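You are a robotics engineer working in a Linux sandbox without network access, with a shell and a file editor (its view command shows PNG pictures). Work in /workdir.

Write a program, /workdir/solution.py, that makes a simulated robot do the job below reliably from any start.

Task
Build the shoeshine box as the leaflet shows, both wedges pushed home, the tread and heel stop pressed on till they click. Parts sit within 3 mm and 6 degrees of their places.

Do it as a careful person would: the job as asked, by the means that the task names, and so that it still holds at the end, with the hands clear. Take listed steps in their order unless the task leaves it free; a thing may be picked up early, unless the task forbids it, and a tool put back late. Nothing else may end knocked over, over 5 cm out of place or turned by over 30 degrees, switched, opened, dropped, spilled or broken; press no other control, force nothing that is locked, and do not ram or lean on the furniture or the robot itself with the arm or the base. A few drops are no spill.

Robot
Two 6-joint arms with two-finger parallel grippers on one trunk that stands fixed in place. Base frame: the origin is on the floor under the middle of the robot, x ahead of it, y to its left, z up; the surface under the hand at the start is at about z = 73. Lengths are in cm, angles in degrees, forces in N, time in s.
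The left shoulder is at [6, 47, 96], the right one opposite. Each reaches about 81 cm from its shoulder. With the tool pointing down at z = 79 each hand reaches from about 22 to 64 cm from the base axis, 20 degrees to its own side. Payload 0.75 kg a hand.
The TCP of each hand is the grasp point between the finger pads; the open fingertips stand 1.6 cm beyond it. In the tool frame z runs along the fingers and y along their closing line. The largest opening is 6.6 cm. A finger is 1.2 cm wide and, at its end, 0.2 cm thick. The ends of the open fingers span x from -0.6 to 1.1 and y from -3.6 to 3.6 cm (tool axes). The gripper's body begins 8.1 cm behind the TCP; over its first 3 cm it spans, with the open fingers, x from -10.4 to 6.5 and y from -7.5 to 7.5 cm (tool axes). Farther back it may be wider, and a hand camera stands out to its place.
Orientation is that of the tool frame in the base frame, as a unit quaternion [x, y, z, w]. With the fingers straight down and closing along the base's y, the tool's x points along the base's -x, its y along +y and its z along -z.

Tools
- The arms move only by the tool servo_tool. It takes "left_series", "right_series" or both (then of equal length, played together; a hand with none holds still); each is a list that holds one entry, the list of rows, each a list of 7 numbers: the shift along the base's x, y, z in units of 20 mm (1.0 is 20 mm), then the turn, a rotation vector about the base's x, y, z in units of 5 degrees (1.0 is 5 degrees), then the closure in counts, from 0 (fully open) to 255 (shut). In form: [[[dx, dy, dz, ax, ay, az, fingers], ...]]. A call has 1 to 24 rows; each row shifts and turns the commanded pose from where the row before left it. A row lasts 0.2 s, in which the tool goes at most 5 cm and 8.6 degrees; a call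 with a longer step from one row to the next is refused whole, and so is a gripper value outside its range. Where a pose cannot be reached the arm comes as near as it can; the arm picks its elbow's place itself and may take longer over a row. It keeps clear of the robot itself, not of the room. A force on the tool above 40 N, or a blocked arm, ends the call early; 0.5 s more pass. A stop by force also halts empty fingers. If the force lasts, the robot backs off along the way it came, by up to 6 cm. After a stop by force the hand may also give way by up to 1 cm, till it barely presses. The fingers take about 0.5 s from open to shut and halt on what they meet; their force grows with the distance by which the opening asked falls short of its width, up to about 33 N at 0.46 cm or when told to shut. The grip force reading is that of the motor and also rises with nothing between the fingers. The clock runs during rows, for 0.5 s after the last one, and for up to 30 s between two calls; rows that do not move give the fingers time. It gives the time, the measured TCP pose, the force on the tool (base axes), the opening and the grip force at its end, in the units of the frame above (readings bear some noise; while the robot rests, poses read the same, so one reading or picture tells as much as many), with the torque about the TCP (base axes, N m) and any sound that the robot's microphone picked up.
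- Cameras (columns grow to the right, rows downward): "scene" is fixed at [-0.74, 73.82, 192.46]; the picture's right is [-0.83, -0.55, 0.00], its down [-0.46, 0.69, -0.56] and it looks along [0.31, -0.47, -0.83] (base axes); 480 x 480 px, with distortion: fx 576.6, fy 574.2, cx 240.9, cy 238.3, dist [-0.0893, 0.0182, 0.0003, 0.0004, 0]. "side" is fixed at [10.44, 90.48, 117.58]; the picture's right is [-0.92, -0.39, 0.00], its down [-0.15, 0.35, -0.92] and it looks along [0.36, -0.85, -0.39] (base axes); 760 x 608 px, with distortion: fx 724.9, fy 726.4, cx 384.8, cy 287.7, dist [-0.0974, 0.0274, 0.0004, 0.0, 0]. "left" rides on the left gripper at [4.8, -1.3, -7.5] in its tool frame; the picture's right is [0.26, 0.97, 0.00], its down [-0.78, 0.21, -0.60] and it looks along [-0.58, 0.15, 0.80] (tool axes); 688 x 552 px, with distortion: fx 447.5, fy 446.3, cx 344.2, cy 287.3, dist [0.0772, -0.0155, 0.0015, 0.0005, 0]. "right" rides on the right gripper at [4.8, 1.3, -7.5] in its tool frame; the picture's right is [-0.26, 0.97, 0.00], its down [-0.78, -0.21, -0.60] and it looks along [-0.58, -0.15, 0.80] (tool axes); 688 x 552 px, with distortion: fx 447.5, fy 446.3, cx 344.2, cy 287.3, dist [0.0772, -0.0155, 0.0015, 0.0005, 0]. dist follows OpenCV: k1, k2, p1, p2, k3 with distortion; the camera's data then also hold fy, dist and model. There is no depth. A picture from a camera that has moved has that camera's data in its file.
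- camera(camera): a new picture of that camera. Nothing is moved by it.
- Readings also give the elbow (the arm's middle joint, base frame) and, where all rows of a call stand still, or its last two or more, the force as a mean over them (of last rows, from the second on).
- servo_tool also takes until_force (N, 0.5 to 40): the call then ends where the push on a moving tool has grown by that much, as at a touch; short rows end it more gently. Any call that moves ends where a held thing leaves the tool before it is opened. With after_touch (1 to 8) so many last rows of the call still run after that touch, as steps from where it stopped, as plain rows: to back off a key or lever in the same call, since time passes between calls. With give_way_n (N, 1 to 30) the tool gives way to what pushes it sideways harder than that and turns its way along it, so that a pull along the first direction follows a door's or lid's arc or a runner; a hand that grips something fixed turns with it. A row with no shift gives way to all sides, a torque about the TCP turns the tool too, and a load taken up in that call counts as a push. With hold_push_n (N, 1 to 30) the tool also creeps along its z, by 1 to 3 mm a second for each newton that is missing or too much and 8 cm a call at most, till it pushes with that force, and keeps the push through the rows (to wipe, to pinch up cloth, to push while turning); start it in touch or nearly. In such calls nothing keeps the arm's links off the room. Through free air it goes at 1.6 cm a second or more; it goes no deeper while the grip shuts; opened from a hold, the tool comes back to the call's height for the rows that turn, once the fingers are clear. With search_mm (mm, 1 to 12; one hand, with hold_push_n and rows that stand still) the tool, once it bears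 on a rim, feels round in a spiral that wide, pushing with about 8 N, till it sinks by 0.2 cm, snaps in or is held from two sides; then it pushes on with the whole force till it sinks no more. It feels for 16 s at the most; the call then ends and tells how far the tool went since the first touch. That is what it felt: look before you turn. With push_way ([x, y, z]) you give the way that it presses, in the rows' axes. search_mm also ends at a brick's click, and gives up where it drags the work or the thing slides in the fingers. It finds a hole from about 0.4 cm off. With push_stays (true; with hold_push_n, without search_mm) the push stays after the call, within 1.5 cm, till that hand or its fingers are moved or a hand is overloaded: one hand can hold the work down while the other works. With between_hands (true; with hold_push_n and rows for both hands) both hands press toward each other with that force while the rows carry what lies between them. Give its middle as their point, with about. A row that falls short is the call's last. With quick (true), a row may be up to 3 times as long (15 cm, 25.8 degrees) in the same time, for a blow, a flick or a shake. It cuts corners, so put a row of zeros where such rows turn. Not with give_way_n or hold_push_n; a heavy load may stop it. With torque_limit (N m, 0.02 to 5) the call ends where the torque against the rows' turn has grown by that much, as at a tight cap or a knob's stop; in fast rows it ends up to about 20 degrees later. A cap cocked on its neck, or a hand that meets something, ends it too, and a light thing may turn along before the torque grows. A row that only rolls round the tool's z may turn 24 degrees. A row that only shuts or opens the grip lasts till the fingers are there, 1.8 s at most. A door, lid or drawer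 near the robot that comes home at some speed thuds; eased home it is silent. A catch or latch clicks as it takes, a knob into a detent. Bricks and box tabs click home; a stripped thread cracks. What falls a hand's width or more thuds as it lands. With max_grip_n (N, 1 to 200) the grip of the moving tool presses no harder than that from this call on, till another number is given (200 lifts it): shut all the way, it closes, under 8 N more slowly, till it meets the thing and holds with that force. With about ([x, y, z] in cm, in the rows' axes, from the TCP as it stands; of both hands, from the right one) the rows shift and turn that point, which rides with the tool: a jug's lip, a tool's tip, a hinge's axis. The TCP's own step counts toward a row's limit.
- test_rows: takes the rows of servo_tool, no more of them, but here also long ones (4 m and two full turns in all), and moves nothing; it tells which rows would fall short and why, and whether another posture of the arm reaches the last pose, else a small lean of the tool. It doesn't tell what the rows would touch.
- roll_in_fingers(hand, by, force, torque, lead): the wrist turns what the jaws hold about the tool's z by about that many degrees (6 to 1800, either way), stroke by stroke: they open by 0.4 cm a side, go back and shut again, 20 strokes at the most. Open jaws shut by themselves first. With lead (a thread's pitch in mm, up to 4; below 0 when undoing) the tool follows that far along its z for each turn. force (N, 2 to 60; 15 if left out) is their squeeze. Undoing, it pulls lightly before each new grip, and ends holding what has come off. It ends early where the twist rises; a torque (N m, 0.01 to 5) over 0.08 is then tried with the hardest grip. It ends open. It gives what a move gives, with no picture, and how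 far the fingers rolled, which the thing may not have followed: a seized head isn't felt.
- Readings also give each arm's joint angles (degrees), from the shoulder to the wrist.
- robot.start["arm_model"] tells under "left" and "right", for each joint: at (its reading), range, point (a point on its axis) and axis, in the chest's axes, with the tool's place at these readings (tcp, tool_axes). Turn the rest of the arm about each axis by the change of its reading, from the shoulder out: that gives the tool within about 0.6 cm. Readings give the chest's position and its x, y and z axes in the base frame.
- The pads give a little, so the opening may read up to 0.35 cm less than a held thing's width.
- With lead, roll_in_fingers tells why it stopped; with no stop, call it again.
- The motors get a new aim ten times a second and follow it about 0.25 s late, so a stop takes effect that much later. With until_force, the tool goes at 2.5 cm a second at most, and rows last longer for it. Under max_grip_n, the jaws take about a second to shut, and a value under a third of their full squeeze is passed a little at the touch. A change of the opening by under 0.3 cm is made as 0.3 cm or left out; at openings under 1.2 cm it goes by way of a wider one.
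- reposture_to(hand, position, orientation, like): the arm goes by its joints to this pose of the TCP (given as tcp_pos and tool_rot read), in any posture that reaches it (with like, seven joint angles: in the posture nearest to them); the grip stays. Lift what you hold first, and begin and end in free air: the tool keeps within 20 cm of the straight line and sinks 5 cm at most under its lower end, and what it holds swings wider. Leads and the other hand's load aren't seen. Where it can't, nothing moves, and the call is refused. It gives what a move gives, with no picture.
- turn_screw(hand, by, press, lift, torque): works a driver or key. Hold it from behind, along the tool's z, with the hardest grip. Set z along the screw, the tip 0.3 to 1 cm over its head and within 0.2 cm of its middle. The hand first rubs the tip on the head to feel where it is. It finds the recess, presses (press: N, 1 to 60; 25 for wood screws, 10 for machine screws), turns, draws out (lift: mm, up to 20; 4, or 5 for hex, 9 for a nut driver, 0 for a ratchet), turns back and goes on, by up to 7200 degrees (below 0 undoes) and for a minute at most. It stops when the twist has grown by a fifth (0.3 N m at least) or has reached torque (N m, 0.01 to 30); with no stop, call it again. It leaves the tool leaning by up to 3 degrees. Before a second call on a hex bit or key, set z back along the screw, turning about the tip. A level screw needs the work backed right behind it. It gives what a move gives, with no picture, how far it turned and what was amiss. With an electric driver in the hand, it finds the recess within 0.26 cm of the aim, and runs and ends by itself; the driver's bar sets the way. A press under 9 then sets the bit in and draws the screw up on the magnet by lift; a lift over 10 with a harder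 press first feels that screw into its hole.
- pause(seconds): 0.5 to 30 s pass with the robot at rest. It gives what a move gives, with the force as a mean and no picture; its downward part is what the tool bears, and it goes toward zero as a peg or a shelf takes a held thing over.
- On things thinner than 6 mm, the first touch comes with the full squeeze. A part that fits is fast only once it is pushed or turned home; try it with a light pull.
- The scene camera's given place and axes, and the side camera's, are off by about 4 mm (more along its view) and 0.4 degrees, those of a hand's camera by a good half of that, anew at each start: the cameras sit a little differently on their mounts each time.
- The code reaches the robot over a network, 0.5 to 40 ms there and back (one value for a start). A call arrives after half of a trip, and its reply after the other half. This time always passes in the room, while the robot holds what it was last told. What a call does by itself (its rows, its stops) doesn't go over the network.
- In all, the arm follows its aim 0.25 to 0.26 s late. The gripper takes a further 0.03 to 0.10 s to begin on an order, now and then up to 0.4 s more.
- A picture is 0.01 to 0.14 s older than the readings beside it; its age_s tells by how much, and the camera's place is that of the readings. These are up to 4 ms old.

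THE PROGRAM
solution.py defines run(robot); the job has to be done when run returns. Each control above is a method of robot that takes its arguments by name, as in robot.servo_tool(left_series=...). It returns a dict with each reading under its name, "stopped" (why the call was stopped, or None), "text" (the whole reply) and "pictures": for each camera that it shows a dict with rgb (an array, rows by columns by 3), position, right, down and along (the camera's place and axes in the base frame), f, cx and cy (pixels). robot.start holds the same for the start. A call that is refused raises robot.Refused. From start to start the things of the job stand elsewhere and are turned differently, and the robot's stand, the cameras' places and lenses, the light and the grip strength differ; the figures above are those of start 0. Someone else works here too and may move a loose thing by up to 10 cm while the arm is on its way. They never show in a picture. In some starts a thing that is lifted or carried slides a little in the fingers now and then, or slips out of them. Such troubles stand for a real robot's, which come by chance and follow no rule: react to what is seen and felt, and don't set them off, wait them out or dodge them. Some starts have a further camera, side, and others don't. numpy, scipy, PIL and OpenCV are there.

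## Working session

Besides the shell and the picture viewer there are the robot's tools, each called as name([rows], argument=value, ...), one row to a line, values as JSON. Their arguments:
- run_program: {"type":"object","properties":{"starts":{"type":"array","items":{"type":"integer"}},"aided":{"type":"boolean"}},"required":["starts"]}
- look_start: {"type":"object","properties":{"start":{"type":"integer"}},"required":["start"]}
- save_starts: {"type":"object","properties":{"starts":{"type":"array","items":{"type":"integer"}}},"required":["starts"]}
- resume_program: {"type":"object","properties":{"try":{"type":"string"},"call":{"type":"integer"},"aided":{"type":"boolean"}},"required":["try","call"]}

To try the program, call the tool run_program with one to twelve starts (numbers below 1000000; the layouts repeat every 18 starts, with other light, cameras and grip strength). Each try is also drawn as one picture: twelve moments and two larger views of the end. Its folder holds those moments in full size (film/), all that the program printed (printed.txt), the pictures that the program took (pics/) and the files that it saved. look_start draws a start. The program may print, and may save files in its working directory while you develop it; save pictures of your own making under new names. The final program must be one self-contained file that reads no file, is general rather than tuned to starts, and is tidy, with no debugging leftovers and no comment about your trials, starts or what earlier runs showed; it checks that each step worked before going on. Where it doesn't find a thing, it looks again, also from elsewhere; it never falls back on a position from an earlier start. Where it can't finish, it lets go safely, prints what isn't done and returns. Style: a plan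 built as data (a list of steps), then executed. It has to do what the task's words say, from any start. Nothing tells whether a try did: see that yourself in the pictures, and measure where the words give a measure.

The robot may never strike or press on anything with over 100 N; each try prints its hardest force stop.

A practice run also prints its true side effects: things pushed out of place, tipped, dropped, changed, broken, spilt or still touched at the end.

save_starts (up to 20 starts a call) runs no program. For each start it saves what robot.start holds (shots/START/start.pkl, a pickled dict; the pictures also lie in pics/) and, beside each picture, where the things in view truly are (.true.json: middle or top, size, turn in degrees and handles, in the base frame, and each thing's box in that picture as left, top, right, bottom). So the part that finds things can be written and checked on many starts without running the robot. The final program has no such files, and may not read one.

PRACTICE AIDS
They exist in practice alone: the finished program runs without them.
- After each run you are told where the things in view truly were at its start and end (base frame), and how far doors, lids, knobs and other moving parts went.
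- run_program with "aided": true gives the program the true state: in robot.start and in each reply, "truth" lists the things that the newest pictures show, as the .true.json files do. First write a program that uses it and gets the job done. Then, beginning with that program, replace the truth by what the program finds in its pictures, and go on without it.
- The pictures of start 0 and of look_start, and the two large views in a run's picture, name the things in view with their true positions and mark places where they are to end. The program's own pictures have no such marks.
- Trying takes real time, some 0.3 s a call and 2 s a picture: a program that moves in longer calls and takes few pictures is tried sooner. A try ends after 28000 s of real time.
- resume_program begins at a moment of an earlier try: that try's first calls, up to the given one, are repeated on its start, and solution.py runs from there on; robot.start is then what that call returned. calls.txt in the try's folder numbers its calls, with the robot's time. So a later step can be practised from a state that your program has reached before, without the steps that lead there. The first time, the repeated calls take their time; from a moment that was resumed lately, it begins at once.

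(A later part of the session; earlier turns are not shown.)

View /workdir/runs/028_start86/film/00_0s.png

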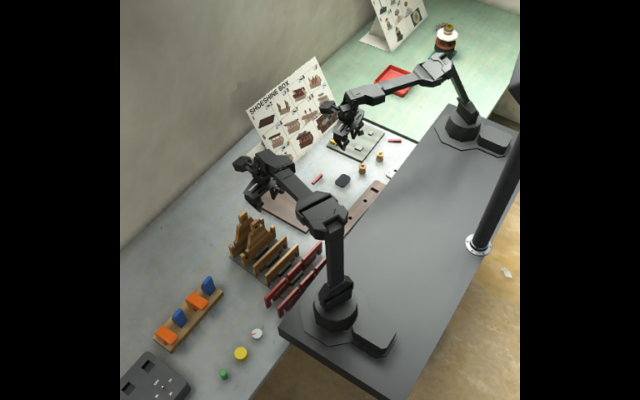

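```bash
cd /workdir; cat > /tmp/q.py <<'EOF'
exec(open('/workdir/dev/lab.py').read())
run='028_start86'; L=logof(run)
track(run,'side board',0,640); track(run,'board stand',0,640)
for i in list(range(404,413))+list(range(472,486)):
    n,kw,r=L[i]
    if n=='camera': print(i,'camera'); continue
    for h in SIDES:
        if h+'_series' in kw or kw.get('hand')==h:
            print(i,n,h,len(kw.get(h+'_series',[[]])[0]),r[h+'_tcp_pos'],r[h+'_opening'],r[h+'_wrist_force'],r['stopped'], readq(r,h), [ (k,r[k]) for k in r if 'reach' in k])
print(L[408][2]['text'][:900])
EOF
timeout 500 python /tmp/q.py; grep -n "rack\|side board" runs/028_start86/out.txt | grep -v "fit\|hint\|scan" | head; grep -A12 "out of reach" runs/028_start86/out.txt | head -30; ls runs/028_start86/ck*
```

```text
8 red side board [20.8, 40.6, 77.3] -95.0 0
8 red side board [26.2, 40.1, 77.3] -95.0 0
354 red side board [46.2, 4.2, 87.4] 90.0 0
364 red side board [46.3, 4.2, 82.2] 90.0 0
379 red side board [46.4, 4.0, 81.2] 90.0 0
388 red side board [46.4, 4.0, 78.2] 90.0 0
490 red side board [26.7, 36.9, 76.6] -99.0 91
558 red side board [26.4, 36.0, 76.4] -90.0 89
13 board stand [34.3, 39.4, 74.6] -95.0 0
404 camera
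405 servo_tool left 2 [23.54, 42.38, 86.3] 1.81 [-3.1, 0.1, -0.8] None [  8.12   1.98 135.12   6.37  71.23 -24.99] []
406 servo_tool left 24 [23.05, 47.68, 85.22] 1.81 [2.1, 1.1, 3.4] None [ -32.83    6.79  141.1    27.37   70.85 -129.37] []
407 servo_tool left 9 [23.28, 49.4, 85.26] 1.81 [0.9, 0.4, -6.3] None [ -44.66    8.15  143.04   33.59   70.89 -159.91] []
408 camera
409 servo_tool left 5 [23.26, 48.77, 83.63] 1.81 [-0.2, 0.1, -0.8] None [ -43.51   11.15  144.28   35.24   66.88 -161.85] []
410 servo_tool left 4 [23.24, 48.65, 83.68] 1.81 [3.5, 1.3, -4.4] None [ -43.52   11.02  144.52   35.53   66.91 -162.38] []
411 servo_tool left 4 [23.13, 48.53, 83.74] 1.81 [2.0, 2.1, -0.6] None [ -43.62   10.64  144.96   35.69   66.81 -162.47] []
412 servo_tool left 7 [23.24, 48.56, 83.13] 1.81 [4.0, 7.3, 10.9] None [ -43.41   11.88  144.97   36.17   65.37 -162.54] [('left hand out of reach, approached as far as the arm can', "row 2 (row 2: the arm would meet the robot's body; short by 0.4 cm and 0.0 degrees)")]
472 camera
473 servo_tool left 24 [23.11, 30.96, 85.38] 6.55 [-6.7, 4.6, 2.0] None [  29.56   18.97  119.51   16.16   82.35 -128.54] []
474 servo_tool left 12 [23.94, 26.85, 80.73] 6.55 [-0.8, 1.1, 1.6] None [  31.37   31.46  112.68   23.6    79.72 -164.96] []
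475 camera
476 servo_tool left 2 [23.93, 26.81, 80.73] 2.55 [-0.2, 1.5, 1.7] None [  31.33   31.43  112.74   23.78   79.63 -165.12] []
477 servo_tool left 5 [22.71, 26.83, 79.61] 2.55 [-5.2, 3.6, 2.3] None [  32.34   32.17  114.97   24.63   76.84 -165.61] []
478 servo_tool left 4 [22.74, 26.8, 79.36] 2.55 [-4.6, 3.3, 1.1] None [  32.33   32.79  114.66   24.67   76.82 -165.59] []
479 servo_tool left 7 [21.3, 27.03, 77.55] 2.55 [-2.1, 2.1, 1.8] None [  33.24   34.26  117.6    25.92   72.25 -167.08] []
480 servo_tool left 5 [20.89, 27.06, 77.21] 2.55 [-2.5, 1.6, 0.4] None [  33.55   34.59  118.26   26.31   71.4  -167.15] []
481 servo_tool left 2 [20.89, 27.05, 77.21] 1.78 [3.5, -1.9, -0.6] None [  33.62   34.51  118.31   26.26   71.28 -167.18] []
482 servo_tool left 6 [20.83, 27.01, 78.12] 1.78 [2.1, -1.8, -6.7] None [  33.63   32.98  118.65   26.28   72.47 -167.49] []
483 servo_tool left 8 [20.81, 26.99, 81.56] 1.78 [0.5, -0.2, -2.9] None [  33.56   27.31  119.21   25.83   77.28 -166.07] []
484 servo_tool right 2 [30.32, -49.37, 108.46] 6.59 [0.0, -0.9, -1.8] None [ -5.91 -24.92 109.88   0.42  89.9   -0.84] []
485 servo_tool left 24 [31.26, 34.22, 96.36] 0.0 [-5.2, 1.4, -1.7] stopped in row 18 (left hand): the held thing left the tool; the commanded pose is now the measured one [ 16.68   2.77 109.57  14.48  89.78 -93.17] []
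2:  56    found side board [0.82] [21.34 41.03 77.31] [ 0.   -0.01  1.  ]
102: 331 ==== checkpoint put in the side board no. 1 clock 786.8 cpu 220
104: 340  grasp left side board 2.13 0.9 [ 0.04  0.5  -0.87] [ 0.   -0.5  -0.87] [ 37.07  46.05  72.11  37.1   48.7  -72.01]
126: 394  MISFIT side board [-0.06  0.01 -0.   -0.06 -0.03 -0.06] [-0.06 -0.15  0.1 ] 0.76
127: 394 ==== checkpoint put in the side board no. 2 clock 929.7 cpu 230
130: 404  grasp left side board 17.63 0.9 [-0.07 -0.71 -0.7 ] [-0.   -0.71 -0.71] [   1.21   47.46   79.19   56.46   65.43 -117.21]
132:put in the side board no. 2: the left arm stopped: left hand out of reach, approached as far as the arm can
147: 412 ==== checkpoint put in the side board no. 2 clock 976.2 cpu 236
149: 466    stock [('side board', 0.79, 477), ('end board', 0.78, 472), ('end board', 0.78, 293), ('floor', 0.84, 675)]
166: 466 ==== checkpoint put in the side board no. 2 clock 1085.1 cpu 295
put in the side board no. 2: the left arm stopped: left hand out of reach, approached as far as the arm can
 412 Traceback (most recent call last):
  File "solution.py", line 1985, in reach_for
    rig.settle(arm, backed(goal, 0.5, grasp.rise), within=(0.12, 0.12, 0.2), step=0.7, tries=3)
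    ~~~~~~~~~~^^^^^^^^^^^^^^^^^^^^^^^^^^^^^^^^^^^^^^^^^^^^^^^^^^^^^^^^^^^^^^^^^^^^^^^^^^^^^^^^^
  File "solution.py", line 1360, in settle
    self.slide(arm, goal, step)
    ~~~~~~~~~~^^^^^^^^^^^^^^^^^
  File "solution.py", line 1353, in slide
    self.follow(arm, self.line(arm, goal, step), dwell=2)
    ~~~~~~~~~~~^^^^^^^^^^^^^^^^^^^^^^^^^^^^^^^^^^^^^^^^^^
  File "solution.py", line 1343, in follow
    raise Trouble(f"the {arm.side} arm stopped: {short}")
<run_path>.Trouble: the left arm stopped: left hand out of reach, approached as far as the arm can

 412 ==== checkpoint put in the side board no. 2 clock 976.2 cpu 236
 466    hint side board 0.8 [-0.02  0.05  0.03]
 466    stock [('side board', 0.79, 477), ('end board', 0.78, 472), ('end board', 0.78, 293), ('floor', 0.84, 675)]
 466    hint bridge 0.9 [-0.01  0.01  0.03]
 466    hint fittings board 0.85 [-0.03 -0.    0.06]
 466    hint footrest 0.86 [-0.   -0.01  0.01]
 466    hint divider 0.89 [ 0.    0.01 -0.01]
 466    hint divider 0.84 [-0.   -0.   -0.02]
 466    hint tread 0.94 [-0.05  0.01  0.  ]
 466    hint wedge 0.88 [-0.02  0.04 -0.01]
 466    hint wedge 0.91 [-0.02  0.02 -0.  ]
runs/028_start86/ck0.pkl
runs/028_start86/ck211.pkl
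runs/028_start86/ck270.pkl
runs/028_start86/ck331.pkl
runs/028_start86/ck394.pkl
runs/028_start86/ck412.pkl
runs/028_start86/ck466.pkl
runs/028_start86/ck484.pkl
runs/028_start86/ck485.pkl
runs/028_start86/ck538.pkl
runs/028_start86/ck56.pkl
runs/028_start86/ck577.pkl
runs/028_start86/ck629.pkl
runs/028_start86/ck637.pklTraceback (most recent call last):
  File "/tmp/q.py", line 10, in <module>
    print(L[408][2]['text'][:900])
          ~~~~~~~~~^^^^^^^^
KeyError: 'text'
```

```bash
cd /workdir; cat > /tmp/q.py <<'EOF'
exec(open('/workdir/dev/lab.py').read())
def note(*a): print(*a)
run='028_start86'; shop=ck(run,394); L=logof(run)
arm=shop.rig.arms['left']; q=readq(L[412][2],'left')
hand=placed(arm.nominal.forward(q),hand_balls('left',1.8))
print('crowding',crowding(arm,q,1.8),'base gap',gap_to_base(arm,hand),'slab all',(STAND.distance(hand[:,:3])-hand[:,3]).min(),'slab hand',(STAND.distance(hand[-len(HAND_BALLS):,:3])-hand[-len(HAND_BALLS):,3]).min())
part=shop.loose(SIDE)[0]; rack=shop.scene.of(RACK)[0]; riders=lying_on(shop,rack); print([r.kind.name for r in riders], part.middle, rack.pose[:3,1])
seat=[s for s in SEATS[SIDE] if not seated(shop,s)][0]
pose,shifts=approach(SIDE,target(shop,SIDE,seat))
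way=rack.pose[:3,1]; base=[t.pose for t in [rack,*riders]]
for far in (0,1.5,2.5,3.5,4.2):
    for t,p in zip([rack,*riders],base): t.pose=shifted(p,far*way)
    t0=time.time(); d=best_transfer(shop,part,pose,shifts); s=best_stop(shop,part,pose,shifts,shop.scene.but(part),())
    print(far,'taking',taking_cost(shop,part,[]),taking_cost(shop,part,shop.scene.but(part)),'direct',d.cost,'stop',s[0],s[1] and (s[1].grasp.width,s[1].arm.solve(s[1].start@s[1].grasp.pose),(s[1].start@s[1].grasp.pose)[:3,2:].T),time.time()-t0)
EOF
timeout 500 python /tmp/q.py; grep -h "robot's body" runs/*/out.txt | head -3; grep -n " rack " runs/02[4-8]*/out.txt | grep -v hint | cut -c1-140
```

```text
crowding 0.223384102626022 base gap 2.829847692121934 slab all 1.4745917971268696 slab hand 2.160595380521979
['side board', 'divider', 'divider'] [21.39 41.02 77.29] [ 1.   -0.09  0.  ]
0 taking 4.70372083558231 8.442010706360513 direct inf stop 19.133076020694443 (0.9, array([ -42.08,   15.33,  147.07,   39.04,   60.52, -166.4 ]), array([[-0.06, -0.7 , -0.71],
       [22.02, 47.9 , 80.66]])) 5.855117321014404
1.5 taking 4.703720835582139 6.742986177248794 direct 12.186046359942322 stop 11.53638854656181 (0.9, array([ -39.51,   18.04,  144.79,   41.27,   59.72, -165.96]), array([[-0.06, -0.7 , -0.71],
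       [23.52, 47.77, 79.91]])) 3.605431318283081
2.5 taking 2.0701455142558283 2.0701455142558283 direct 6.239237757830876 stop 7.1667666680822535 (0.9, array([ 29.76,  -0.43, 151.63,  -7.64,  34.35, -55.  ]), array([[ 0.01,  0.13, -0.99],
       [23.72, 38.98, 79.96]])) 4.081021308898926
3.5 taking 0.7308289945020786 0.7308289945020786 direct 2.923579148990329 stop 4.468019917776802 (0.9, array([ 31.37,   2.87, 148.99, -17.46,  38.86, -45.25]), array([[ 0.02,  0.26, -0.97],
       [24.84, 40.29, 79.91]])) 4.631956577301025
4.2 taking 0.6641450638341235 0.6641450638341235 direct 2.6301378821710375 stop 4.086404370027575 (0.9, array([ 30.55,   3.68, 147.73, -17.49,  39.13, -46.11]), array([[ 0.02,  0.26, -0.97],
       [25.54, 40.23, 79.91]])) 5.227914333343506
runs/025_start50/out.txt:126: 401  rack 2.29 3.9
runs/025_start50/out.txt:127: 401  rake rack left [ 1.   -0.09  0.  ] [ 2.49 -0.23  0.  ]
```

```bash
cd /workdir; cat > /tmp/q.py <<'EOF'
exec(open('/workdir/dev/lab.py').read())
import re
for f in sorted(glob.glob('/workdir/runs/02[1-8]_start*/out.txt'),key=lambda f:int(f.split('start')[1].split('/')[0])%18):
    run=f.split('/')[-2]; s=int(run.split('start')[1]); txt=open(f).read()
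    m=re.findall(r'grasp (\w+) side board ([\d.]+)',txt)
    cks=sorted(int(os.path.basename(g)[2:-4]) for g in glob.glob(f'/workdir/runs/{run}/ck*.pkl'))
    try: shop=ck(run,cks[1])
    except Exception as e: continue
    P=shop.scene.of(SIDE)
    if not P: continue
    p=min(P,key=lambda t:t.skin[:,0].min())
    print(s%18,run,p.middle,'minx %.1f'%p.skin[:,0].min(),'yaw %.0f'%heading(p.pose),[(a[0],b) for a,b in m])
EOF
timeout 500 python /tmp/q.py
```

```text
0 026_start72 [27.99 36.4  77.29] minx 27.4 yaw -91 [('l', '1.22'), ('l', '0.83')]
0 024_start36 [28.15 36.26 77.3 ] minx 27.5 yaw -91 [('l', '1.2'), ('l', '0.77')]
1 024_start37 [30.75 32.68 77.3 ] minx 28.4 yaw -82 [('l', '1.21'), ('l', '0.1')]
1 026_start73 [30.65 32.77 77.3 ] minx 28.3 yaw -82 [('l', '1.06'), ('l', '0.09')]
1 028_start91 [30.66 32.76 77.3 ] minx 28.3 yaw -82 [('l', '1.15'), ('l', '0.1')]
2 027_start74 [30.25 28.55 77.3 ] minx 29.7 yaw -90 [('l', '3.89'), ('l', '0.29')]
2 024_start38 [30.24 28.49 77.3 ] minx 29.7 yaw -90 [('l', '3.94'), ('l', '0.18')]
3 024_start39 [42.99 28.8  77.3 ] minx 40.1 yaw -100 []
3 025_start57 [42.97 28.76 77.3 ] minx 40.1 yaw -100 [('l', '10.9'), ('l', '0.43')]
3 027_start75 [43.02 28.78 77.3 ] minx 40.1 yaw -100 [('l', '1.18'), ('r', '7.46'), ('l', '0.65')]
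4 025_start58 [25.2  39.54 77.3 ] minx 23.9 yaw -87 [('l', '1.04'), ('l', '2.01')]
4 024_start40 [25.21 39.59 77.29] minx 23.9 yaw -87 [('l', '1.05')]
4 027_start76 [25.16 39.58 77.3 ] minx 23.9 yaw -87 [('l', '1.05'), ('l', '2.03')]
5 027_start77 [41.45 39.8  77.3 ] minx 36.9 yaw -107 [('l', '2.38'), ('l', '0.1')]
5 024_start41 [41.29 39.79 77.31] minx 36.8 yaw -107 [('l', '2.1'), ('l', '0.1')]
6 024_start42 [34.14 33.6  77.3 ] minx 32.2 yaw -96 [('l', '1.41'), ('l', '0.11')]
6 027_start78 [34.09 33.62 77.3 ] minx 32.1 yaw -96 [('l', '1.82'), ('l', '0.1')]
7 027_start79 [27.1  34.05 77.29] minx 22.8 yaw -106 [('l', '1.33'), ('l', '0.93')]
7 024_start43 [27.09 34.11 77.29] minx 22.8 yaw -106 [('l', '1.73'), ('l', '0.96')]
8 024_start44 [33.69 27.26 77.3 ] minx 33.2 yaw -90 [('l', '2.49'), ('l', '0.21')]
8 027_start80 [33.62 27.32 77.31] minx 33.1 yaw -90 [('l', '4.45'), ('l', '0.24')]
9 027_start81 [30.27 39.75 77.3 ] minx 28.8 yaw -86 [('l', '0.77'), ('l', '0.77')]
9 021_start27 [30.41 39.73 77.3 ] minx 29.0 yaw -86 [('l', '0.76'), ('l', '0.7')]
9 025_start45 [30.27 39.75 77.3 ] minx 28.8 yaw -86 [('l', '0.8'), ('l', '0.7')]
9 026_start63 [30.42 39.7  77.29] minx 29.0 yaw -86 [('l', '0.98'), ('l', '0.67')]
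10 027_start82 [35.93 33.09 77.3 ] minx 31.9 yaw -105 [('l', '2.24'), ('l', '0.1')]
10 025_start46 [35.83 33.13 77.29] minx 31.8 yaw -105 [('l', '1.86'), ('l', '0.07')]
10 021_start28 [35.87 33.1  77.3 ] minx 31.8 yaw -105 [('l', '1.65'), ('l', '0.08')]
10 026_start64 [35.88 33.15 77.3 ] minx 31.8 yaw -105 [('l', '1.8'), ('l', '1.79')]
11 021_start29 [34.51 29.11 77.31] minx 30.8 yaw -77 [('l', '3.94'), ('l', '0.08')]
11 025_start47 [34.58 29.16 77.3 ] minx 30.9 yaw -77 [('l', '2.51'), ('l', '0.08')]
11 028_start83 [34.63 29.01 77.31] minx 31.0 yaw -77 [('l', '2.58'), ('l', '0.11')]
11 026_start65 [34.64 29.09 77.3 ] minx 31.0 yaw -77 [('l', '3.05'), ('l', '0.07')]
12 025_start48 [33.2  26.73 77.3 ] minx 32.1 yaw -93 []
12 026_start66 [33.22 26.71 77.3 ] minx 32.1 yaw -93 []
12 028_start84 [33.22 26.66 77.3 ] minx 32.1 yaw -93 [('l', '4.44'), ('l', '0.32')]
12 021_start30 [33.25 26.69 77.3 ] minx 32.1 yaw -93 [('l', '3.69'), ('l', '0.22')]
13 025_start49 [36.1  41.97 77.3 ] minx 34.3 yaw -96 [('l', '5.49'), ('l', '0.16')]
13 026_start67 [36.11 41.85 77.3 ] minx 34.3 yaw -96 [('l', '3.44'), ('l', '0.18')]
13 028_start85 [36.12 41.89 77.3 ] minx 34.3 yaw -96 [('l', '6.48'), ('l', '0.15')]
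13 021_start31 [35.93 42.   77.31] minx 34.1 yaw -96 [('l', '2.86'), ('l', '0.12')]
14 028_start86 [21.39 41.02 77.29] minx 19.7 yaw -95 [('l', '2.13'), ('l', '17.63'), ('l', '20.35')]
14 021_start32 [21.4 41.1 77.3] minx 19.7 yaw -95 [('l', '2.12'), ('l', '9.58'), ('l', '11.62'), ('l', '34.47'), ('l', '36.37')]
14 025_start50 [21.49 40.91 77.3 ] minx 19.7 yaw -95 [('l', '2.14'), ('l', '7.68')]
15 028_start87 [37.86 37.64 77.3 ] minx 35.3 yaw -82 [('l', '1.17'), ('l', '0.09')]
15 021_start33 [38.02 37.49 77.29] minx 35.5 yaw -82 [('l', '0.42'), ('l', '0.01')]
15 026_start69 [38.01 37.5  77.3 ] minx 35.5 yaw -82 [('l', '1.24'), ('l', '0.09')]
16 025_start52 [32.75 30.6  77.3 ] minx 29.8 yaw -100 [('l', '2.18'), ('l', '0.12')]
16 021_start34 [32.84 30.48 77.3 ] minx 29.8 yaw -101 [('l', '2.44'), ('l', '0.13')]
16 028_start88 [32.87 30.5  77.3 ] minx 29.9 yaw -101 [('l', '2.38'), ('l', '0.09')]
17 021_start35 [24.66 37.19 77.3 ] minx 23.3 yaw -94 [('l', '1.17'), ('l', '2.01')]
17 026_start71 [24.7  37.18 77.3 ] minx 23.3 yaw -94 []
17 028_start89 [24.58 37.19 77.29] minx 23.2 yaw -94 [('l', '1.59'), ('l', '2.0')]
```

```bash
cd /workdir; cat > /tmp/e1.py <<'EOF'
exec(open('/tmp/ed.py').read())
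sub('55', '''    shift = 2.5 * way
    if shop.rack_drawn or part not in riders:
        return
    if taking_cost(shop, part, []) < taking_cost(shop, Thing(part.kind, shifted(part.pose, shift)), []) + 5:
        return
''', '''    shift = 3 * way
    if shop.rack_drawn or part not in riders or STAND.distance(part.skin).min() > 3.5:
        return
''')
sub('40', '(3.5 - gap_to_base(arm, hand)) / 3)', '(3.6 - gap_to_base(arm, hand)) / 1.5)')
EOF
python /tmp/e1.py; cat > /tmp/q.py <<'EOF'
exec(open('/workdir/dev/lab.py').read())
track('025_start50','board stand',0,1500)
S=pickle.load(open('/tmp/starts.pkl','rb'))
cal={h:Linkage(h) for h in SIDES}; rnd=np.random.default_rng(0); bad=0
for h in SIDES:
    arm=Arm(h,cal); worst=200
    for _ in range(3000):
        p=rnd.uniform((22,-35,90),(52,5,110))*(1,SIDES[h],1)
        q=arm.solve(frame(turn(Y,180),p))
        if np.isnan(q).any() or q[2]<25: continue
        arm.q=q; outward=(arm.tool[:3,3]-arm.linkage.shoulder)*(1,1,0); inward=-unit(outward)*max(np.linalg.norm(outward)-REACH_UP_THERE,0)
        P=arm.solve(between(arm.tool,shifted(arm.tool,inward+(ABOVE_ALL-arm.tool[2,3])*Z),2,6))
        bad+=np.isnan(P).any(); worst=min(worst,np.nanmin(P[:,2]-min(q[2],50)))
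    print(h,bad,worst)
EOF
timeout 500 python /tmp/q.py; bash dev/cut.sh 025_start50 395 425 "fit \|seen\|stock" 190
```

```text
13 board stand [34.3, 39.4, 74.6] -95.0 0
411 board stand [36.5, 39.0, 74.6] -96.0 0
left 0 2.2105677327269504
right 0 2.2351626220480654
 401 hint side board 0.78 [0.01 -0.07 0.02]
 401 rack 2.29 3.9
 401 rake rack left [1. -0.09 0. ] [2.49 -0.23 0. ]
 406 raked [-0.26 -0.18 0.26 0.1 0.3 0.18] [-4.4, -0.5, 5.0]
 416 hint side board 0.75 [-0.29 0.02 0. ]
 416 grasp left side board 7.68 0.9 [-0. 0. -1.] [0. 0. -1.] [50.85 31.74 91.87 4.74 57.88 141.23]
 422 at grasp [0.02 -0. -0.07 0.01 -0.08 0.14]
 423 closed 0.83 0.9 [0.03 -0. -0.07 0.01 -0.08 0.14]
```

```bash
cd /workdir; cat > /tmp/q.py <<'EOF'
exec(open('/workdir/dev/lab.py').read())
def note(*a): print(*a)
run='028_start86'; shop=ck(run,637)
part=shop.loose(SIDE)[0]; print(part.pose, part.middle)
for t in shop.scene.things: print(t.kind.name,t.middle,round(gap_between([part],[t]),2))
for arm in shop.arms:
    for things in (None,[],[part],shop.scene.things):
        c,p=transfer_costs(shop,arm,SIDE,part.pose,[LIFT*Z],things); g=c.argmin()
        T=p[g]@GRASPS[SIDE][g].pose
        print(arm.side,things and len(things),np.isfinite(c).sum(),c.min(),GRASPS[SIDE][g].width,T[:3,2],T[:3,3],arm.solve(T))
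print(best_rake(shop,part))
print(hindrance(shop,part,()))
EOF
timeout 500 python /tmp/q.py
```

```text
[[-0.    0.02  1.   23.59]
 [-0.98  0.21 -0.01 36.42]
 [-0.21 -0.98  0.02 76.31]
 [ 0.    0.    0.    1.  ]] [27.09 36.39 76.38]
side board [27.09 36.39 76.38] -0.04
side board [47.13  4.33 78.2 ] 16.73
divider [49.95 24.54 76.47] 11.4
divider [37.6  39.54 77.25] 5.85
end board [40.95 -7.2  82.9 ] 29.34
end board [40.83 15.91 82.92] 6.64
rack [34.76 39.82 74.6 ] 0.1
floor [40.9   4.32 73.92] 5.0
bridge [26.02  3.15 73.72] 2.9
fittings board [ 44.23 -27.81  74.27] 42.28
footrest [ 21.35 -26.22  73.61] 39.88
tread [ 40.19 -23.41  75.3 ] 45.26
pillar [ 30.23 -23.08  75.79] 36.12
pillar [ 32.69 -13.42  75.81] 34.83
wedge [ 30.36 -36.4   73.81] 57.32
wedge [31.36 25.63 73.78] 0.16
heel stop [ 50.38 -19.69  75.01] 45.26
left None 35 1.3520437540576173 1.84 [ 0.02  0.21 -0.98] [25.55 23.33 74.92] [ 54.22  25.6  123.95  -7.22  41.95  63.58]
left [] 8 1.9356585652289167 1.84 [-0.48  0.18 -0.86] [25.99 48.92 80.37] [  2.1   16.14 132.89  -5.86  63.1   12.52]
left 1 7 2.355467849164468 1.84 [-0.36  0.2  -0.91] [25.9  48.91 80.42] [  2.88  11.1  137.92  -7.6   55.92  14.13]
left 17 6 2.355467849164468 1.84 [-0.36  0.2  -0.91] [25.9  48.91 80.42] [  2.88  11.1  137.92  -7.6   55.92  14.13]
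right None 0 inf 0.9 [-0.5  -0.84 -0.19] [29.58 36.95 76.54] [70.94   nan   nan   nan   nan   nan]
right [] 0 inf 0.9 [-0.5  -0.84 -0.19] [29.58 36.95 76.54] [70.94   nan   nan   nan   nan   nan]
right 1 0 inf 0.9 [-0.5  -0.84 -0.19] [29.58 36.95 76.54] [70.94   nan   nan   nan   nan   nan]
right 17 0 inf 0.9 [-0.5  -0.84 -0.19] [29.58 36.95 76.54] [70.94   nan   nan   nan   nan   nan]
()
None
```

```bash
cd /workdir; cat > /tmp/q.py <<'EOF'
exec(open('/workdir/dev/lab.py').read())
def note(*a): print(*a)
run='028_start86'; shop=ck(run,637)
part=shop.loose(SIDE)[0]
places,settled,costs=free_places(shop,part)
flat=np.abs(places[:,2,2])<0.5
print(len(places),flat.sum()); print(np.c_[carry(places[flat],SIDE.middle),[heading(p) for p in places[flat]]][:30])
f=rough_costs(shop,SIDE,places,(part.pose,[LIFT*Z],shop.scene.things)); print(np.sort(f)[:10],np.isfinite(f).sum(),np.isfinite(f[flat]).sum())
print(shop.scene.surroundings.edge, len(shop.scene.shunned))
arm=shop.arms[0]
c,p=transfer_costs(shop,arm,SIDE,part.pose,[LIFT*Z],shop.scene.things)
for g in np.flatnonzero(np.isfinite(c)):
    T=p[g]@GRASPS[SIDE][g].pose; print(g,c[g],T[:3,2],T[:3,3],GRASPS[SIDE][g].pose[:3,2], GRASPS[SIDE][g].pose[:3,3])
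for k in np.argsort(f)[:5]:
    print(places[k][:3,3],places[k][:3,2],best_transfer(shop,part,places[k],[3*Z]).cost)
EOF
timeout 500 python /tmp/q.py
```

```text
36 0Traceback (most recent call last):
  File "/tmp/q.py", line 7, in <module>
    print(len(places),flat.sum()); print(np.c_[carry(places[flat],SIDE.middle),[heading(p) for p in places[flat]]][:30])
                                         ~~~~~^^^^^^^^^^^^^^^^^^^^^^^^^^^^^^^^^^^^^^^^^^^^^^^^^^^^^^^^^^^^^^^^^^^^
    res = self.concatenate(tuple(objs), axis=axis)
ValueError: all the input arrays must have same number of dimensions, but the array at index 0 has 3 dimension(s) and the array at index 1 has 2 dimension(s)
```

```bash
cd /workdir; grep -n "class Surroundings" -A75 src/25_finding.py; grep -n "def table_plan" -A18 src/*.py
```

```text
355:class Surroundings:
356-    """Which part of the table top is there for the work, and the room taken by whatever else stands about."""
357-
358-    CORNER, SIZE = np.array([0, -90, TABLE]), (110, 180, 50)
359-
360-    def __init__(self, views, pairs, things, table):
361-        kit, self.edge = np.vstack([thing.skin for thing in things]), table.edge
362-        rim = cv2.convexHull(cells_of(np.vstack([kit, kit * Y + self.edge * X])))
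363-        self.top = cv2.fillConvexPoly(np.zeros(MAP_SIZE[1::-1], np.uint8), rim, 1)
364-        inside = table_plan([], self.top)
365-        self.top = cv2.dilate(self.top, np.ones((9, 9)))
366-        edge, end = cells_of(np.array([table.edge, table.end]))
367-        self.top[:end + 1] = self.top[:, :edge] = 0
368-
369-        points, miss, sine = meetings(np.array([view.pose for view in views]), pairs)
370-        points = points[(np.abs(miss) < 0.003) & (sine > 0.12) & (points[:, 2] > TABLE + 1) & (points[:, 0] > 22)]
371-        points = points[cKDTree(points).query_ball_point(points, 0.5, return_length=True) > 2]
372-        points = points[(np.min([thing.distance(points) for thing in things], 0) > 1.5) & (inside(points) < 5)]
373-        gaudy = Atlas(views, "gaudy", table, things)
374-        spots = np.argwhere(np.dstack([gaudy.level(k) for k in range(0, 45, 3)]) > 0.6)
375-        spots = MAP_CORNER + CELL * spots[:, (1, 0, 2)] * (1, 1, 3)
376-        apart_from = table_plan([thing for thing in things if thing.kind.reach < 4 or thing.kind is TRAY])
377-        points = np.vstack([points, spots[(inside(spots) < -1.5) & (apart_from(spots) > 9) & (spots[:, 0] > 22)]])
378-        grid = np.stack(np.meshgrid(*map(np.arange, self.SIZE[:2]), indexing="ij"), -1)
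379-        height = np.minimum(0.9 * (-inside(grid + self.CORNER[:2]) - 7), 12)
380-        height[:19] = -1
381-        cells = np.round(points - self.CORNER).astype(int)
382-        cells = cells[((cells >= 0) & (cells < self.SIZE)).all(1)]
383-        np.maximum.at(height, (cells[:, 0], cells[:, 1]), cells[:, 2])
384-        self.field = (distance_transform_edt(np.arange(self.SIZE[2]) > height[..., None]) - 1.5).astype(np.float32)
385-
386-    def distance(self, points):
387-        cells = np.round(points - self.CORNER).astype(int).clip(0, np.subtract(self.SIZE, 1))
388-        return self.field[cells[..., 0], cells[..., 1], cells[..., 2]]
src/25_finding.py:341:def table_plan(things, usable=None):
src/25_finding.py-342-    """A function that tells how far points lie, seen from above, from the things and from what is not usable."""
src/25_finding.py-343-    free = np.ones(MAP_SIZE[1::-1], np.uint8) if usable is None else usable.copy()
src/25_finding.py-344-    for thing in things:
src/25_finding.py-345-        cv2.fillConvexPoly(free, cv2.convexHull(cells_of(thing.skin)), 0)
src/25_finding.py-346-    gaps = (cv2.distanceTransform(free, cv2.DIST_L2, 5) - cv2.distanceTransform(1 - free, cv2.DIST_L2, 5)) * CELL
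src/25_finding.py-347-
src/25_finding.py-348-    def gap(points):
src/25_finding.py-349-        cells = cells_of(points).clip(0, np.subtract(MAP_SIZE[:2], 1))
src/25_finding.py-350-        return gaps[cells[..., 1], cells[..., 0]]
src/25_finding.py-351-
src/25_finding.py-352-    return gap
src/25_finding.py-353-
src/25_finding.py-354-
src/25_finding.py-355-class Surroundings:
src/25_finding.py-356-    """Which part of the table top is there for the work, and the room taken by whatever else stands about."""
src/25_finding.py-357-
src/25_finding.py-358-    CORNER, SIZE = np.array([0, -90, TABLE]), (110, 180, 50)
src/25_finding.py-359-
```

```bash
cd /workdir; cat >> dev/lab.py <<'EOF'
def planview(shop,extra=(),s=7,height=0.5):
    """top view: x up the picture's rows (far = top), y to the left"""
    xs,ys=np.arange(80,14,-1/s),np.arange(65,-65,-1/s); G=np.stack(np.broadcast_arrays(xs[:,None],ys[None],TABLE+height),-1)
    su=shop.scene.surroundings; im=np.full(G.shape,255,np.uint8)
    im[table_plan([],su.top)(G)<0]=(200,200,200); im[su.distance(G)<1]=(120,120,255)
    px=lambda P:np.c_[(65-P[:,1])*s,(80-P[:,0])*s].astype(np.int32)
    for t in [*shop.scene.things,*extra]:
        cv2.polylines(im,[cv2.convexHull(px(t.skin))],True,(0,150,0) if t in extra else (0,0,0),1); cv2.putText(im,t.kind.name[:4],tuple(px(t.middle[None])[0].tolist()),0,0.35,(255,0,0))
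    return im
EOF
cat > /tmp/q.py <<'EOF'
exec(open('/workdir/dev/lab.py').read())
sheet([planview(ck(r,c)) for r,c in (('028_start86',637),('028_start85',400),('028_start84',400),('028_start87',400))],2,0.9)
EOF
timeout 500 python /tmp/q.py
```

```text
(no output)
```

View /tmp/a.png

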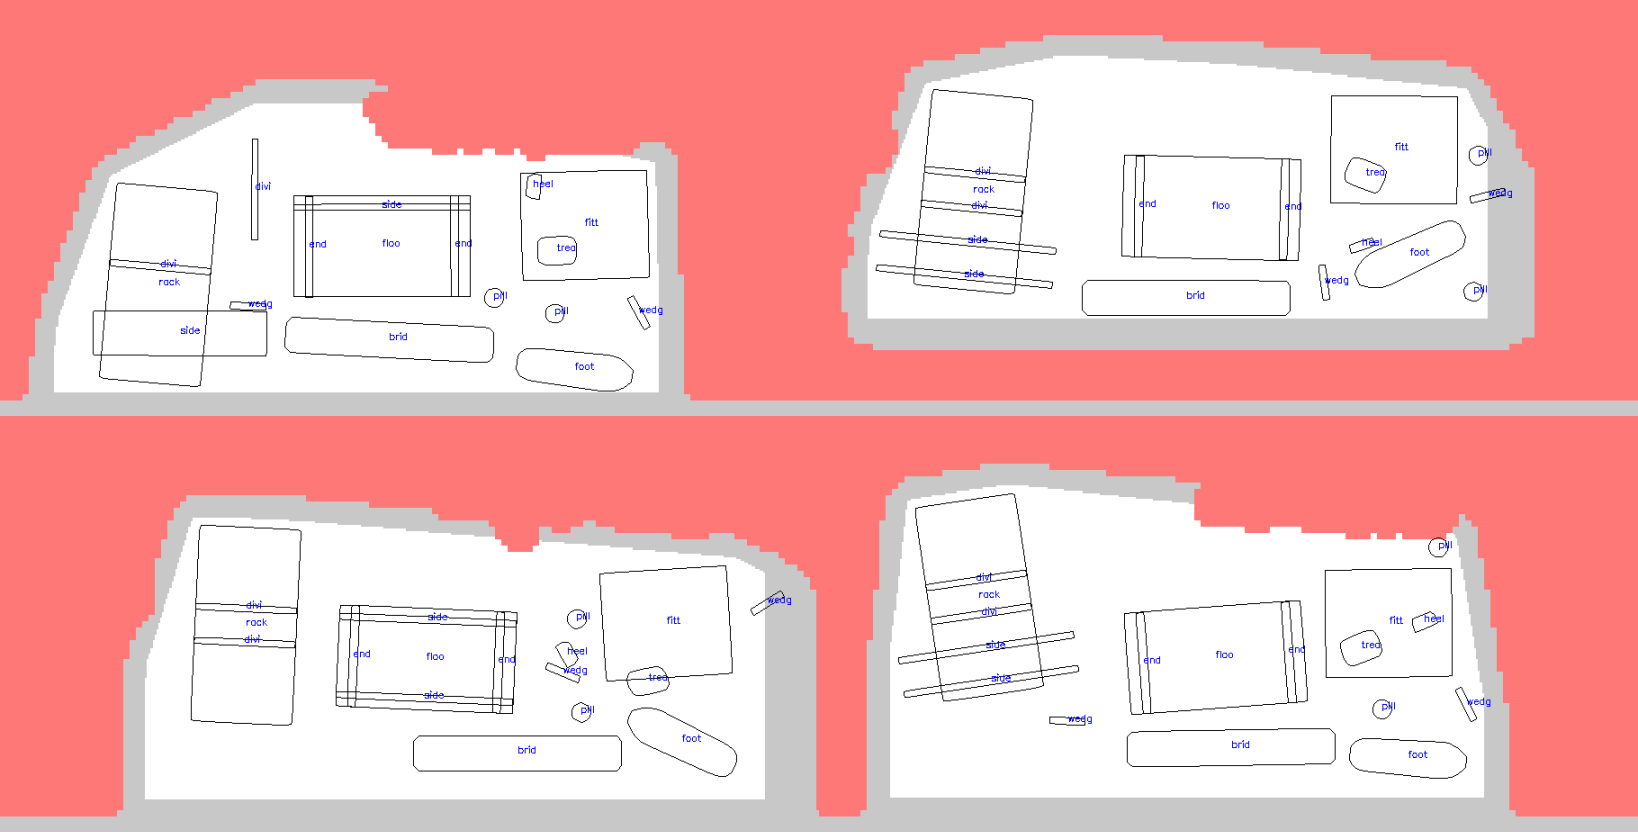

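```bash
cd /workdir; cat /tmp/rec.py; cat /tmp/dry.py; cat dev/drop.py dev/main.py
```

```text
import sys; _a=sys.argv[1]; sys.argv[1]='[]'
exec(open('/tmp/dry.py').read())
def dry_from(run,n):
    real=ck(run,n); shop=Dry(0); shop.scene=real.scene; shop.site=real.site; shop.rack_drawn=True; shop.inspect=lambda *a:None
    for a in shop.arms: a.grip=None
    return shop
for run,n,kind in eval(_a):
    shop=dry_from(run,n); OUT.clear(); t0=time.process_time()
    try:
        if not shop.box: lay_floor(shop); OUT.append('||')
        else:
            seat=[s for s in SEATS[kind] if not seated(shop,s)][0]; pose,shifts=approach(kind,target(shop,kind,seat)); part=shop.loose(kind)[0]
            _sd=shop.set_down
            def sd(arm,pose): OUT.append(str(pose[:3,3].round(1))+str(pose[2,:3].round(2))); _sd(arm,pose)
            shop.set_down=sd
            tr=bring_within_reach(shop,part,pose,shifts); pick_up(shop,part,tr,pose)
    except Trouble as e: OUT.append('FAIL '+str(e))
    print(run,'t%.0f'%(time.process_time()-t0),', '.join(OUT),flush=True)
exec(open('/workdir/dev/lab.py').read())
class Dry(Workshop):
    def __init__(s,k):
        s.scene=Scene(); cal={h:Linkage(h) for h in SIDES}; s.arms=[Arm(h,cal) for h in SIDES]
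        s.site,s.reserved,s.rack_drawn=None,[],False
        s.scene.things=[Thing(KINDS[n],p) for n,p in pickle.load(open(f'/tmp/det{k}.pkl','rb'))]
        S=s.scene.surroundings=object.__new__(Surroundings); S.edge,S.top,S.field=pickle.load(open(f'/tmp/sur{k}.pkl','rb'))
        for a in s.arms: a.q=PARK.copy(); a.opening=6.6
        s.rig=types.SimpleNamespace(follow=s.follow,grip=lambda *a:0,settle=lambda *a,**k:0,slide=lambda *a,**k:0,line=lambda arm,g,*a:arm.solve(g[None]),reply={'left_wrist_force':0,'right_wrist_force':0},other=lambda a:s.arms[a is s.arms[0]])
    def follow(s,arm,path,dwell=0):
        assert np.isfinite(path).all(); arm.q=path[-1]
        if arm.held: arm.held.pose=arm.tool@arm.grasp
    def inspect(s,t,*a):
        if t.kind is TREAD and t.pose[2,2]<0: t.pose=at(*t.middle[:2],t.skin[:,2].min()-73,heading(t.pose))@TREAD.resting(turn(X,20))
        if t.kind is HEEL and .2<-t.pose[2,2]<.6:
            t.pose=at(*t.middle[:2],0,heading(t.pose))@HEEL.resting(turn(X,90*np.sign(t.pose[2,1])))
    def travel(s,*a): pass
    def reach_for(s,arm,t,g): arm.q=arm.solve(t.pose@g.pose); arm.held=t; arm.grasp=inverse(g.pose)
    take=reach_for
    def let_go(s,arm): arm.held=None
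    def set_down(s,arm,pose): arm.held.pose=pose; arm.held=None
OUT=[]
def note(*w):
    if w[0]==' grasp': OUT.append('%s:%s %.0f'%(w[1][0].upper(),w[2][:4],w[3]))
    elif w[0]=='site':
        t='site %s %.0f'%(w[2].round(1),w[3])
        if t not in OUT: OUT.append(t); OUT.append('%.0f'%w[1])
    elif w[0]==' drag': OUT.append('drag %s %.0f/%d'%(w[1][0],w[2],w[3]))
    elif w[0]==' rake': OUT.append('RAKE '+w[1][:4]+' top'*bool(w[3][2]))
    elif w[0]==' rack': OUT.append('rack %.1f %.1f'%w[1:])
    elif w[0]==' direct': OUT.append('(%.0f|%.0f)'%(w[1],w[3]))
def plot(shop,k):
    im=np.full((290,600,3),255,np.uint8); f=lambda P:np.c_[(55-P[:,1])*5,(72-P[:,0])*5].astype(np.int32)
    xs=72-np.arange(290)/5; ys=55-np.arange(600)/5; G=np.stack([*np.meshgrid(xs,ys,indexing='ij'),np.full((290,600),73.5)],-1)
    im[table_plan([],shop.scene.surroundings.top)(G)<0]=225; im[shop.scene.surroundings.distance(G)<0]=(200,200,240)
    for t in sorted(shop.scene.things,key=lambda t:t.middle[2]):
        c={'brown':(60,80,130),'red':(0,0,220),'tan':(80,170,220),'grey':(170,170,170),'black':(0,0,0),'brass':(0,220,220),None:(120,200,120)}[t.kind.colour]
        cv2.fillConvexPoly(im,cv2.convexHull(f(t.skin)),(250,180,180) if t.kind is FOOTREST else c)
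    for t in shop.reserved[::3]: cv2.polylines(im,[cv2.convexHull(f(t.skin))],True,(255,0,0),1)
    cv2.putText(im,str(k),(5,20),0,.7,(0,0,0),2); cv2.rectangle(im,(0,0),(599,289),(0,0,0)); cv2.imwrite(f'/tmp/dry{k}.png',im)
    with open(f'/tmp/dry{k}.pkl','wb') as o: pickle.dump(([(t.kind.name,t.pose,t.seat is not None and [q is t.seat for q in SEATS[t.kind]].index(True)+1) for t in shop.scene.things],shop.site,[t.pose for t in shop.reserved]),o)
def failed(k):
    shop=Dry(k); T,shop.site,R=pickle.load(open(f'/tmp/dry{k}.pkl','rb')); shop.reserved=[Thing(FLOOR,p) for p in R]
    shop.scene.things=[Thing(KINDS[n],p,SEATS[KINDS[n]][i-1] if i else None) for n,p,i in T]; return shop
def scatter(shop,seed):
    r=np.random.default_rng(seed); S=shop.scene; small=shop.loose(*SMALL_KINDS); S.things=S.but(*small); inside=table_plan([],S.surroundings.top)
    racked_=S.of(RACK,SIDE,END,DIVIDER)
    for body in [racked_]+[[t] for t in S.of(FLOOR,BRIDGE,TRAY,FOOTREST)]:
        m=body[-1].middle*(1,1,0)
        for _ in range(30):
            M=frame(place=m+np.r_[r.uniform(-2.5,2.5,2),0])@at(yaw=r.uniform(-8,8))@frame(place=-m); new=moved(body,M); P=np.vstack([t.skin for t in new])
            if table_plan(S.but(*body))(P).min()>0.6 and P[:,0].min()>S.surroundings.edge+0.8 and S.surroundings.distance(P).min()>0.5:
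                for t,n in zip(body,new): t.pose=n.pose
                break
    for t in small:
        while True:
            pose=at(r.uniform(S.surroundings.edge+2,63),r.uniform(-52,10),0,r.uniform(0,360))@t.kind.resting(turn(X,90*(t.kind is HEEL))); t.pose=pose
            if inside(t.skin).min()<0 or S.surroundings.distance(t.skin).min()<0.5 or np.linalg.norm(t.middle[:2]-(6,-47))>66: continue
            under=[o for o in S.things if table_plan([o])(t.skin).min()<0.7]
            if not under and t.kind is not TREAD: break
            if t.kind is TREAD and not under and r.random()<.3: break
            if len(under)==1 and t.kind is not WEDGE and under[0].kind in (FLOOR,TRAY,BRIDGE,FOOTREST) and (t.kind is not PILLAR or under[0].kind is TRAY) and table_plan(under)(t.middle)<-2 and r.random()<.5:
                t.pose=shifted(pose,under[0].kind.prisms[0].high*Z)
                if gap_between([t],under)>-0.1: break
        S.things.append(t)
for k in eval(sys.argv[1]):
    shop=Dry(k%18)
    if k>=18: scatter(shop,k)
    plot(shop,str(k)+'s'); OUT.clear(); t0=time.process_time()
    try:
        lay_floor(shop); OUT.append('||')
        for kind in list(SEATS)[1:]:
            for seat in SEATS[kind]:
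                pose,shifts=approach(kind,target(shop,kind,seat))
                part=min(shop.needed(kind), key=lambda thing: min(best_transfer(shop, thing, pose, shifts).cost, 50)+ 0.05 * np.linalg.norm(thing.middle - pose[:3, 3]))
                tr=bring_within_reach(shop,part,pose,shifts); pick_up(shop,part,tr,pose); tr.arm.held=None; part.pose=target(shop,kind,seat); part.seat=seat
    except Trouble as e: OUT.append('FAIL '+str(e)); plot(shop,k)
    print(k,'t%.0f'%(time.process_time()-t0),', '.join(OUT),flush=True)
_START=int(os.getcwd().split('start')[-1]); _R=np.random.default_rng(_START)
_DROPS=[globals()[k] for k in DROPS.get(_START,'').split()]
_follow=Rig.follow
def _dropping(self,arm,path,dwell=0):
    if arm.held and arm.held.seat is None and arm.held.kind in _DROPS and dwell==1 and len(path)>10:
        _DROPS.remove(arm.held.kind); k=int(len(path)*_R.uniform(0.1,0.85))+1
        _follow(self,arm,path[:k]); note('DROP',arm.held.kind.name,k,len(path),arm.held.middle)
        self.grip(arm,min(arm.opening+2.5,6.6)); self.play({arm:[arm.aim]*4}); self.grip(arm,0); self.play({arm:[arm.aim]*2})
        arm.aim,arm.adrift=arm.nominal.forward(arm.q),True
        raise Trouble('test drop')
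    return _follow(self,arm,path,dwell)
Rig.follow=_dropping
_Workshop=Workshop
def run(robot):
    shop,label=begin(robot,globals().get('RESUME'))
    try:
        execute(shop); checkpoint(shop,'end')
        withdraw(shop)
        import resource; print('rss',resource.getrusage(0).ru_maxrss//1024,'NOT DONE',[s.name for s in PLAN if not s.done(shop)])
    except Exception: traceback.print_exc(file=sys.stdout)
```

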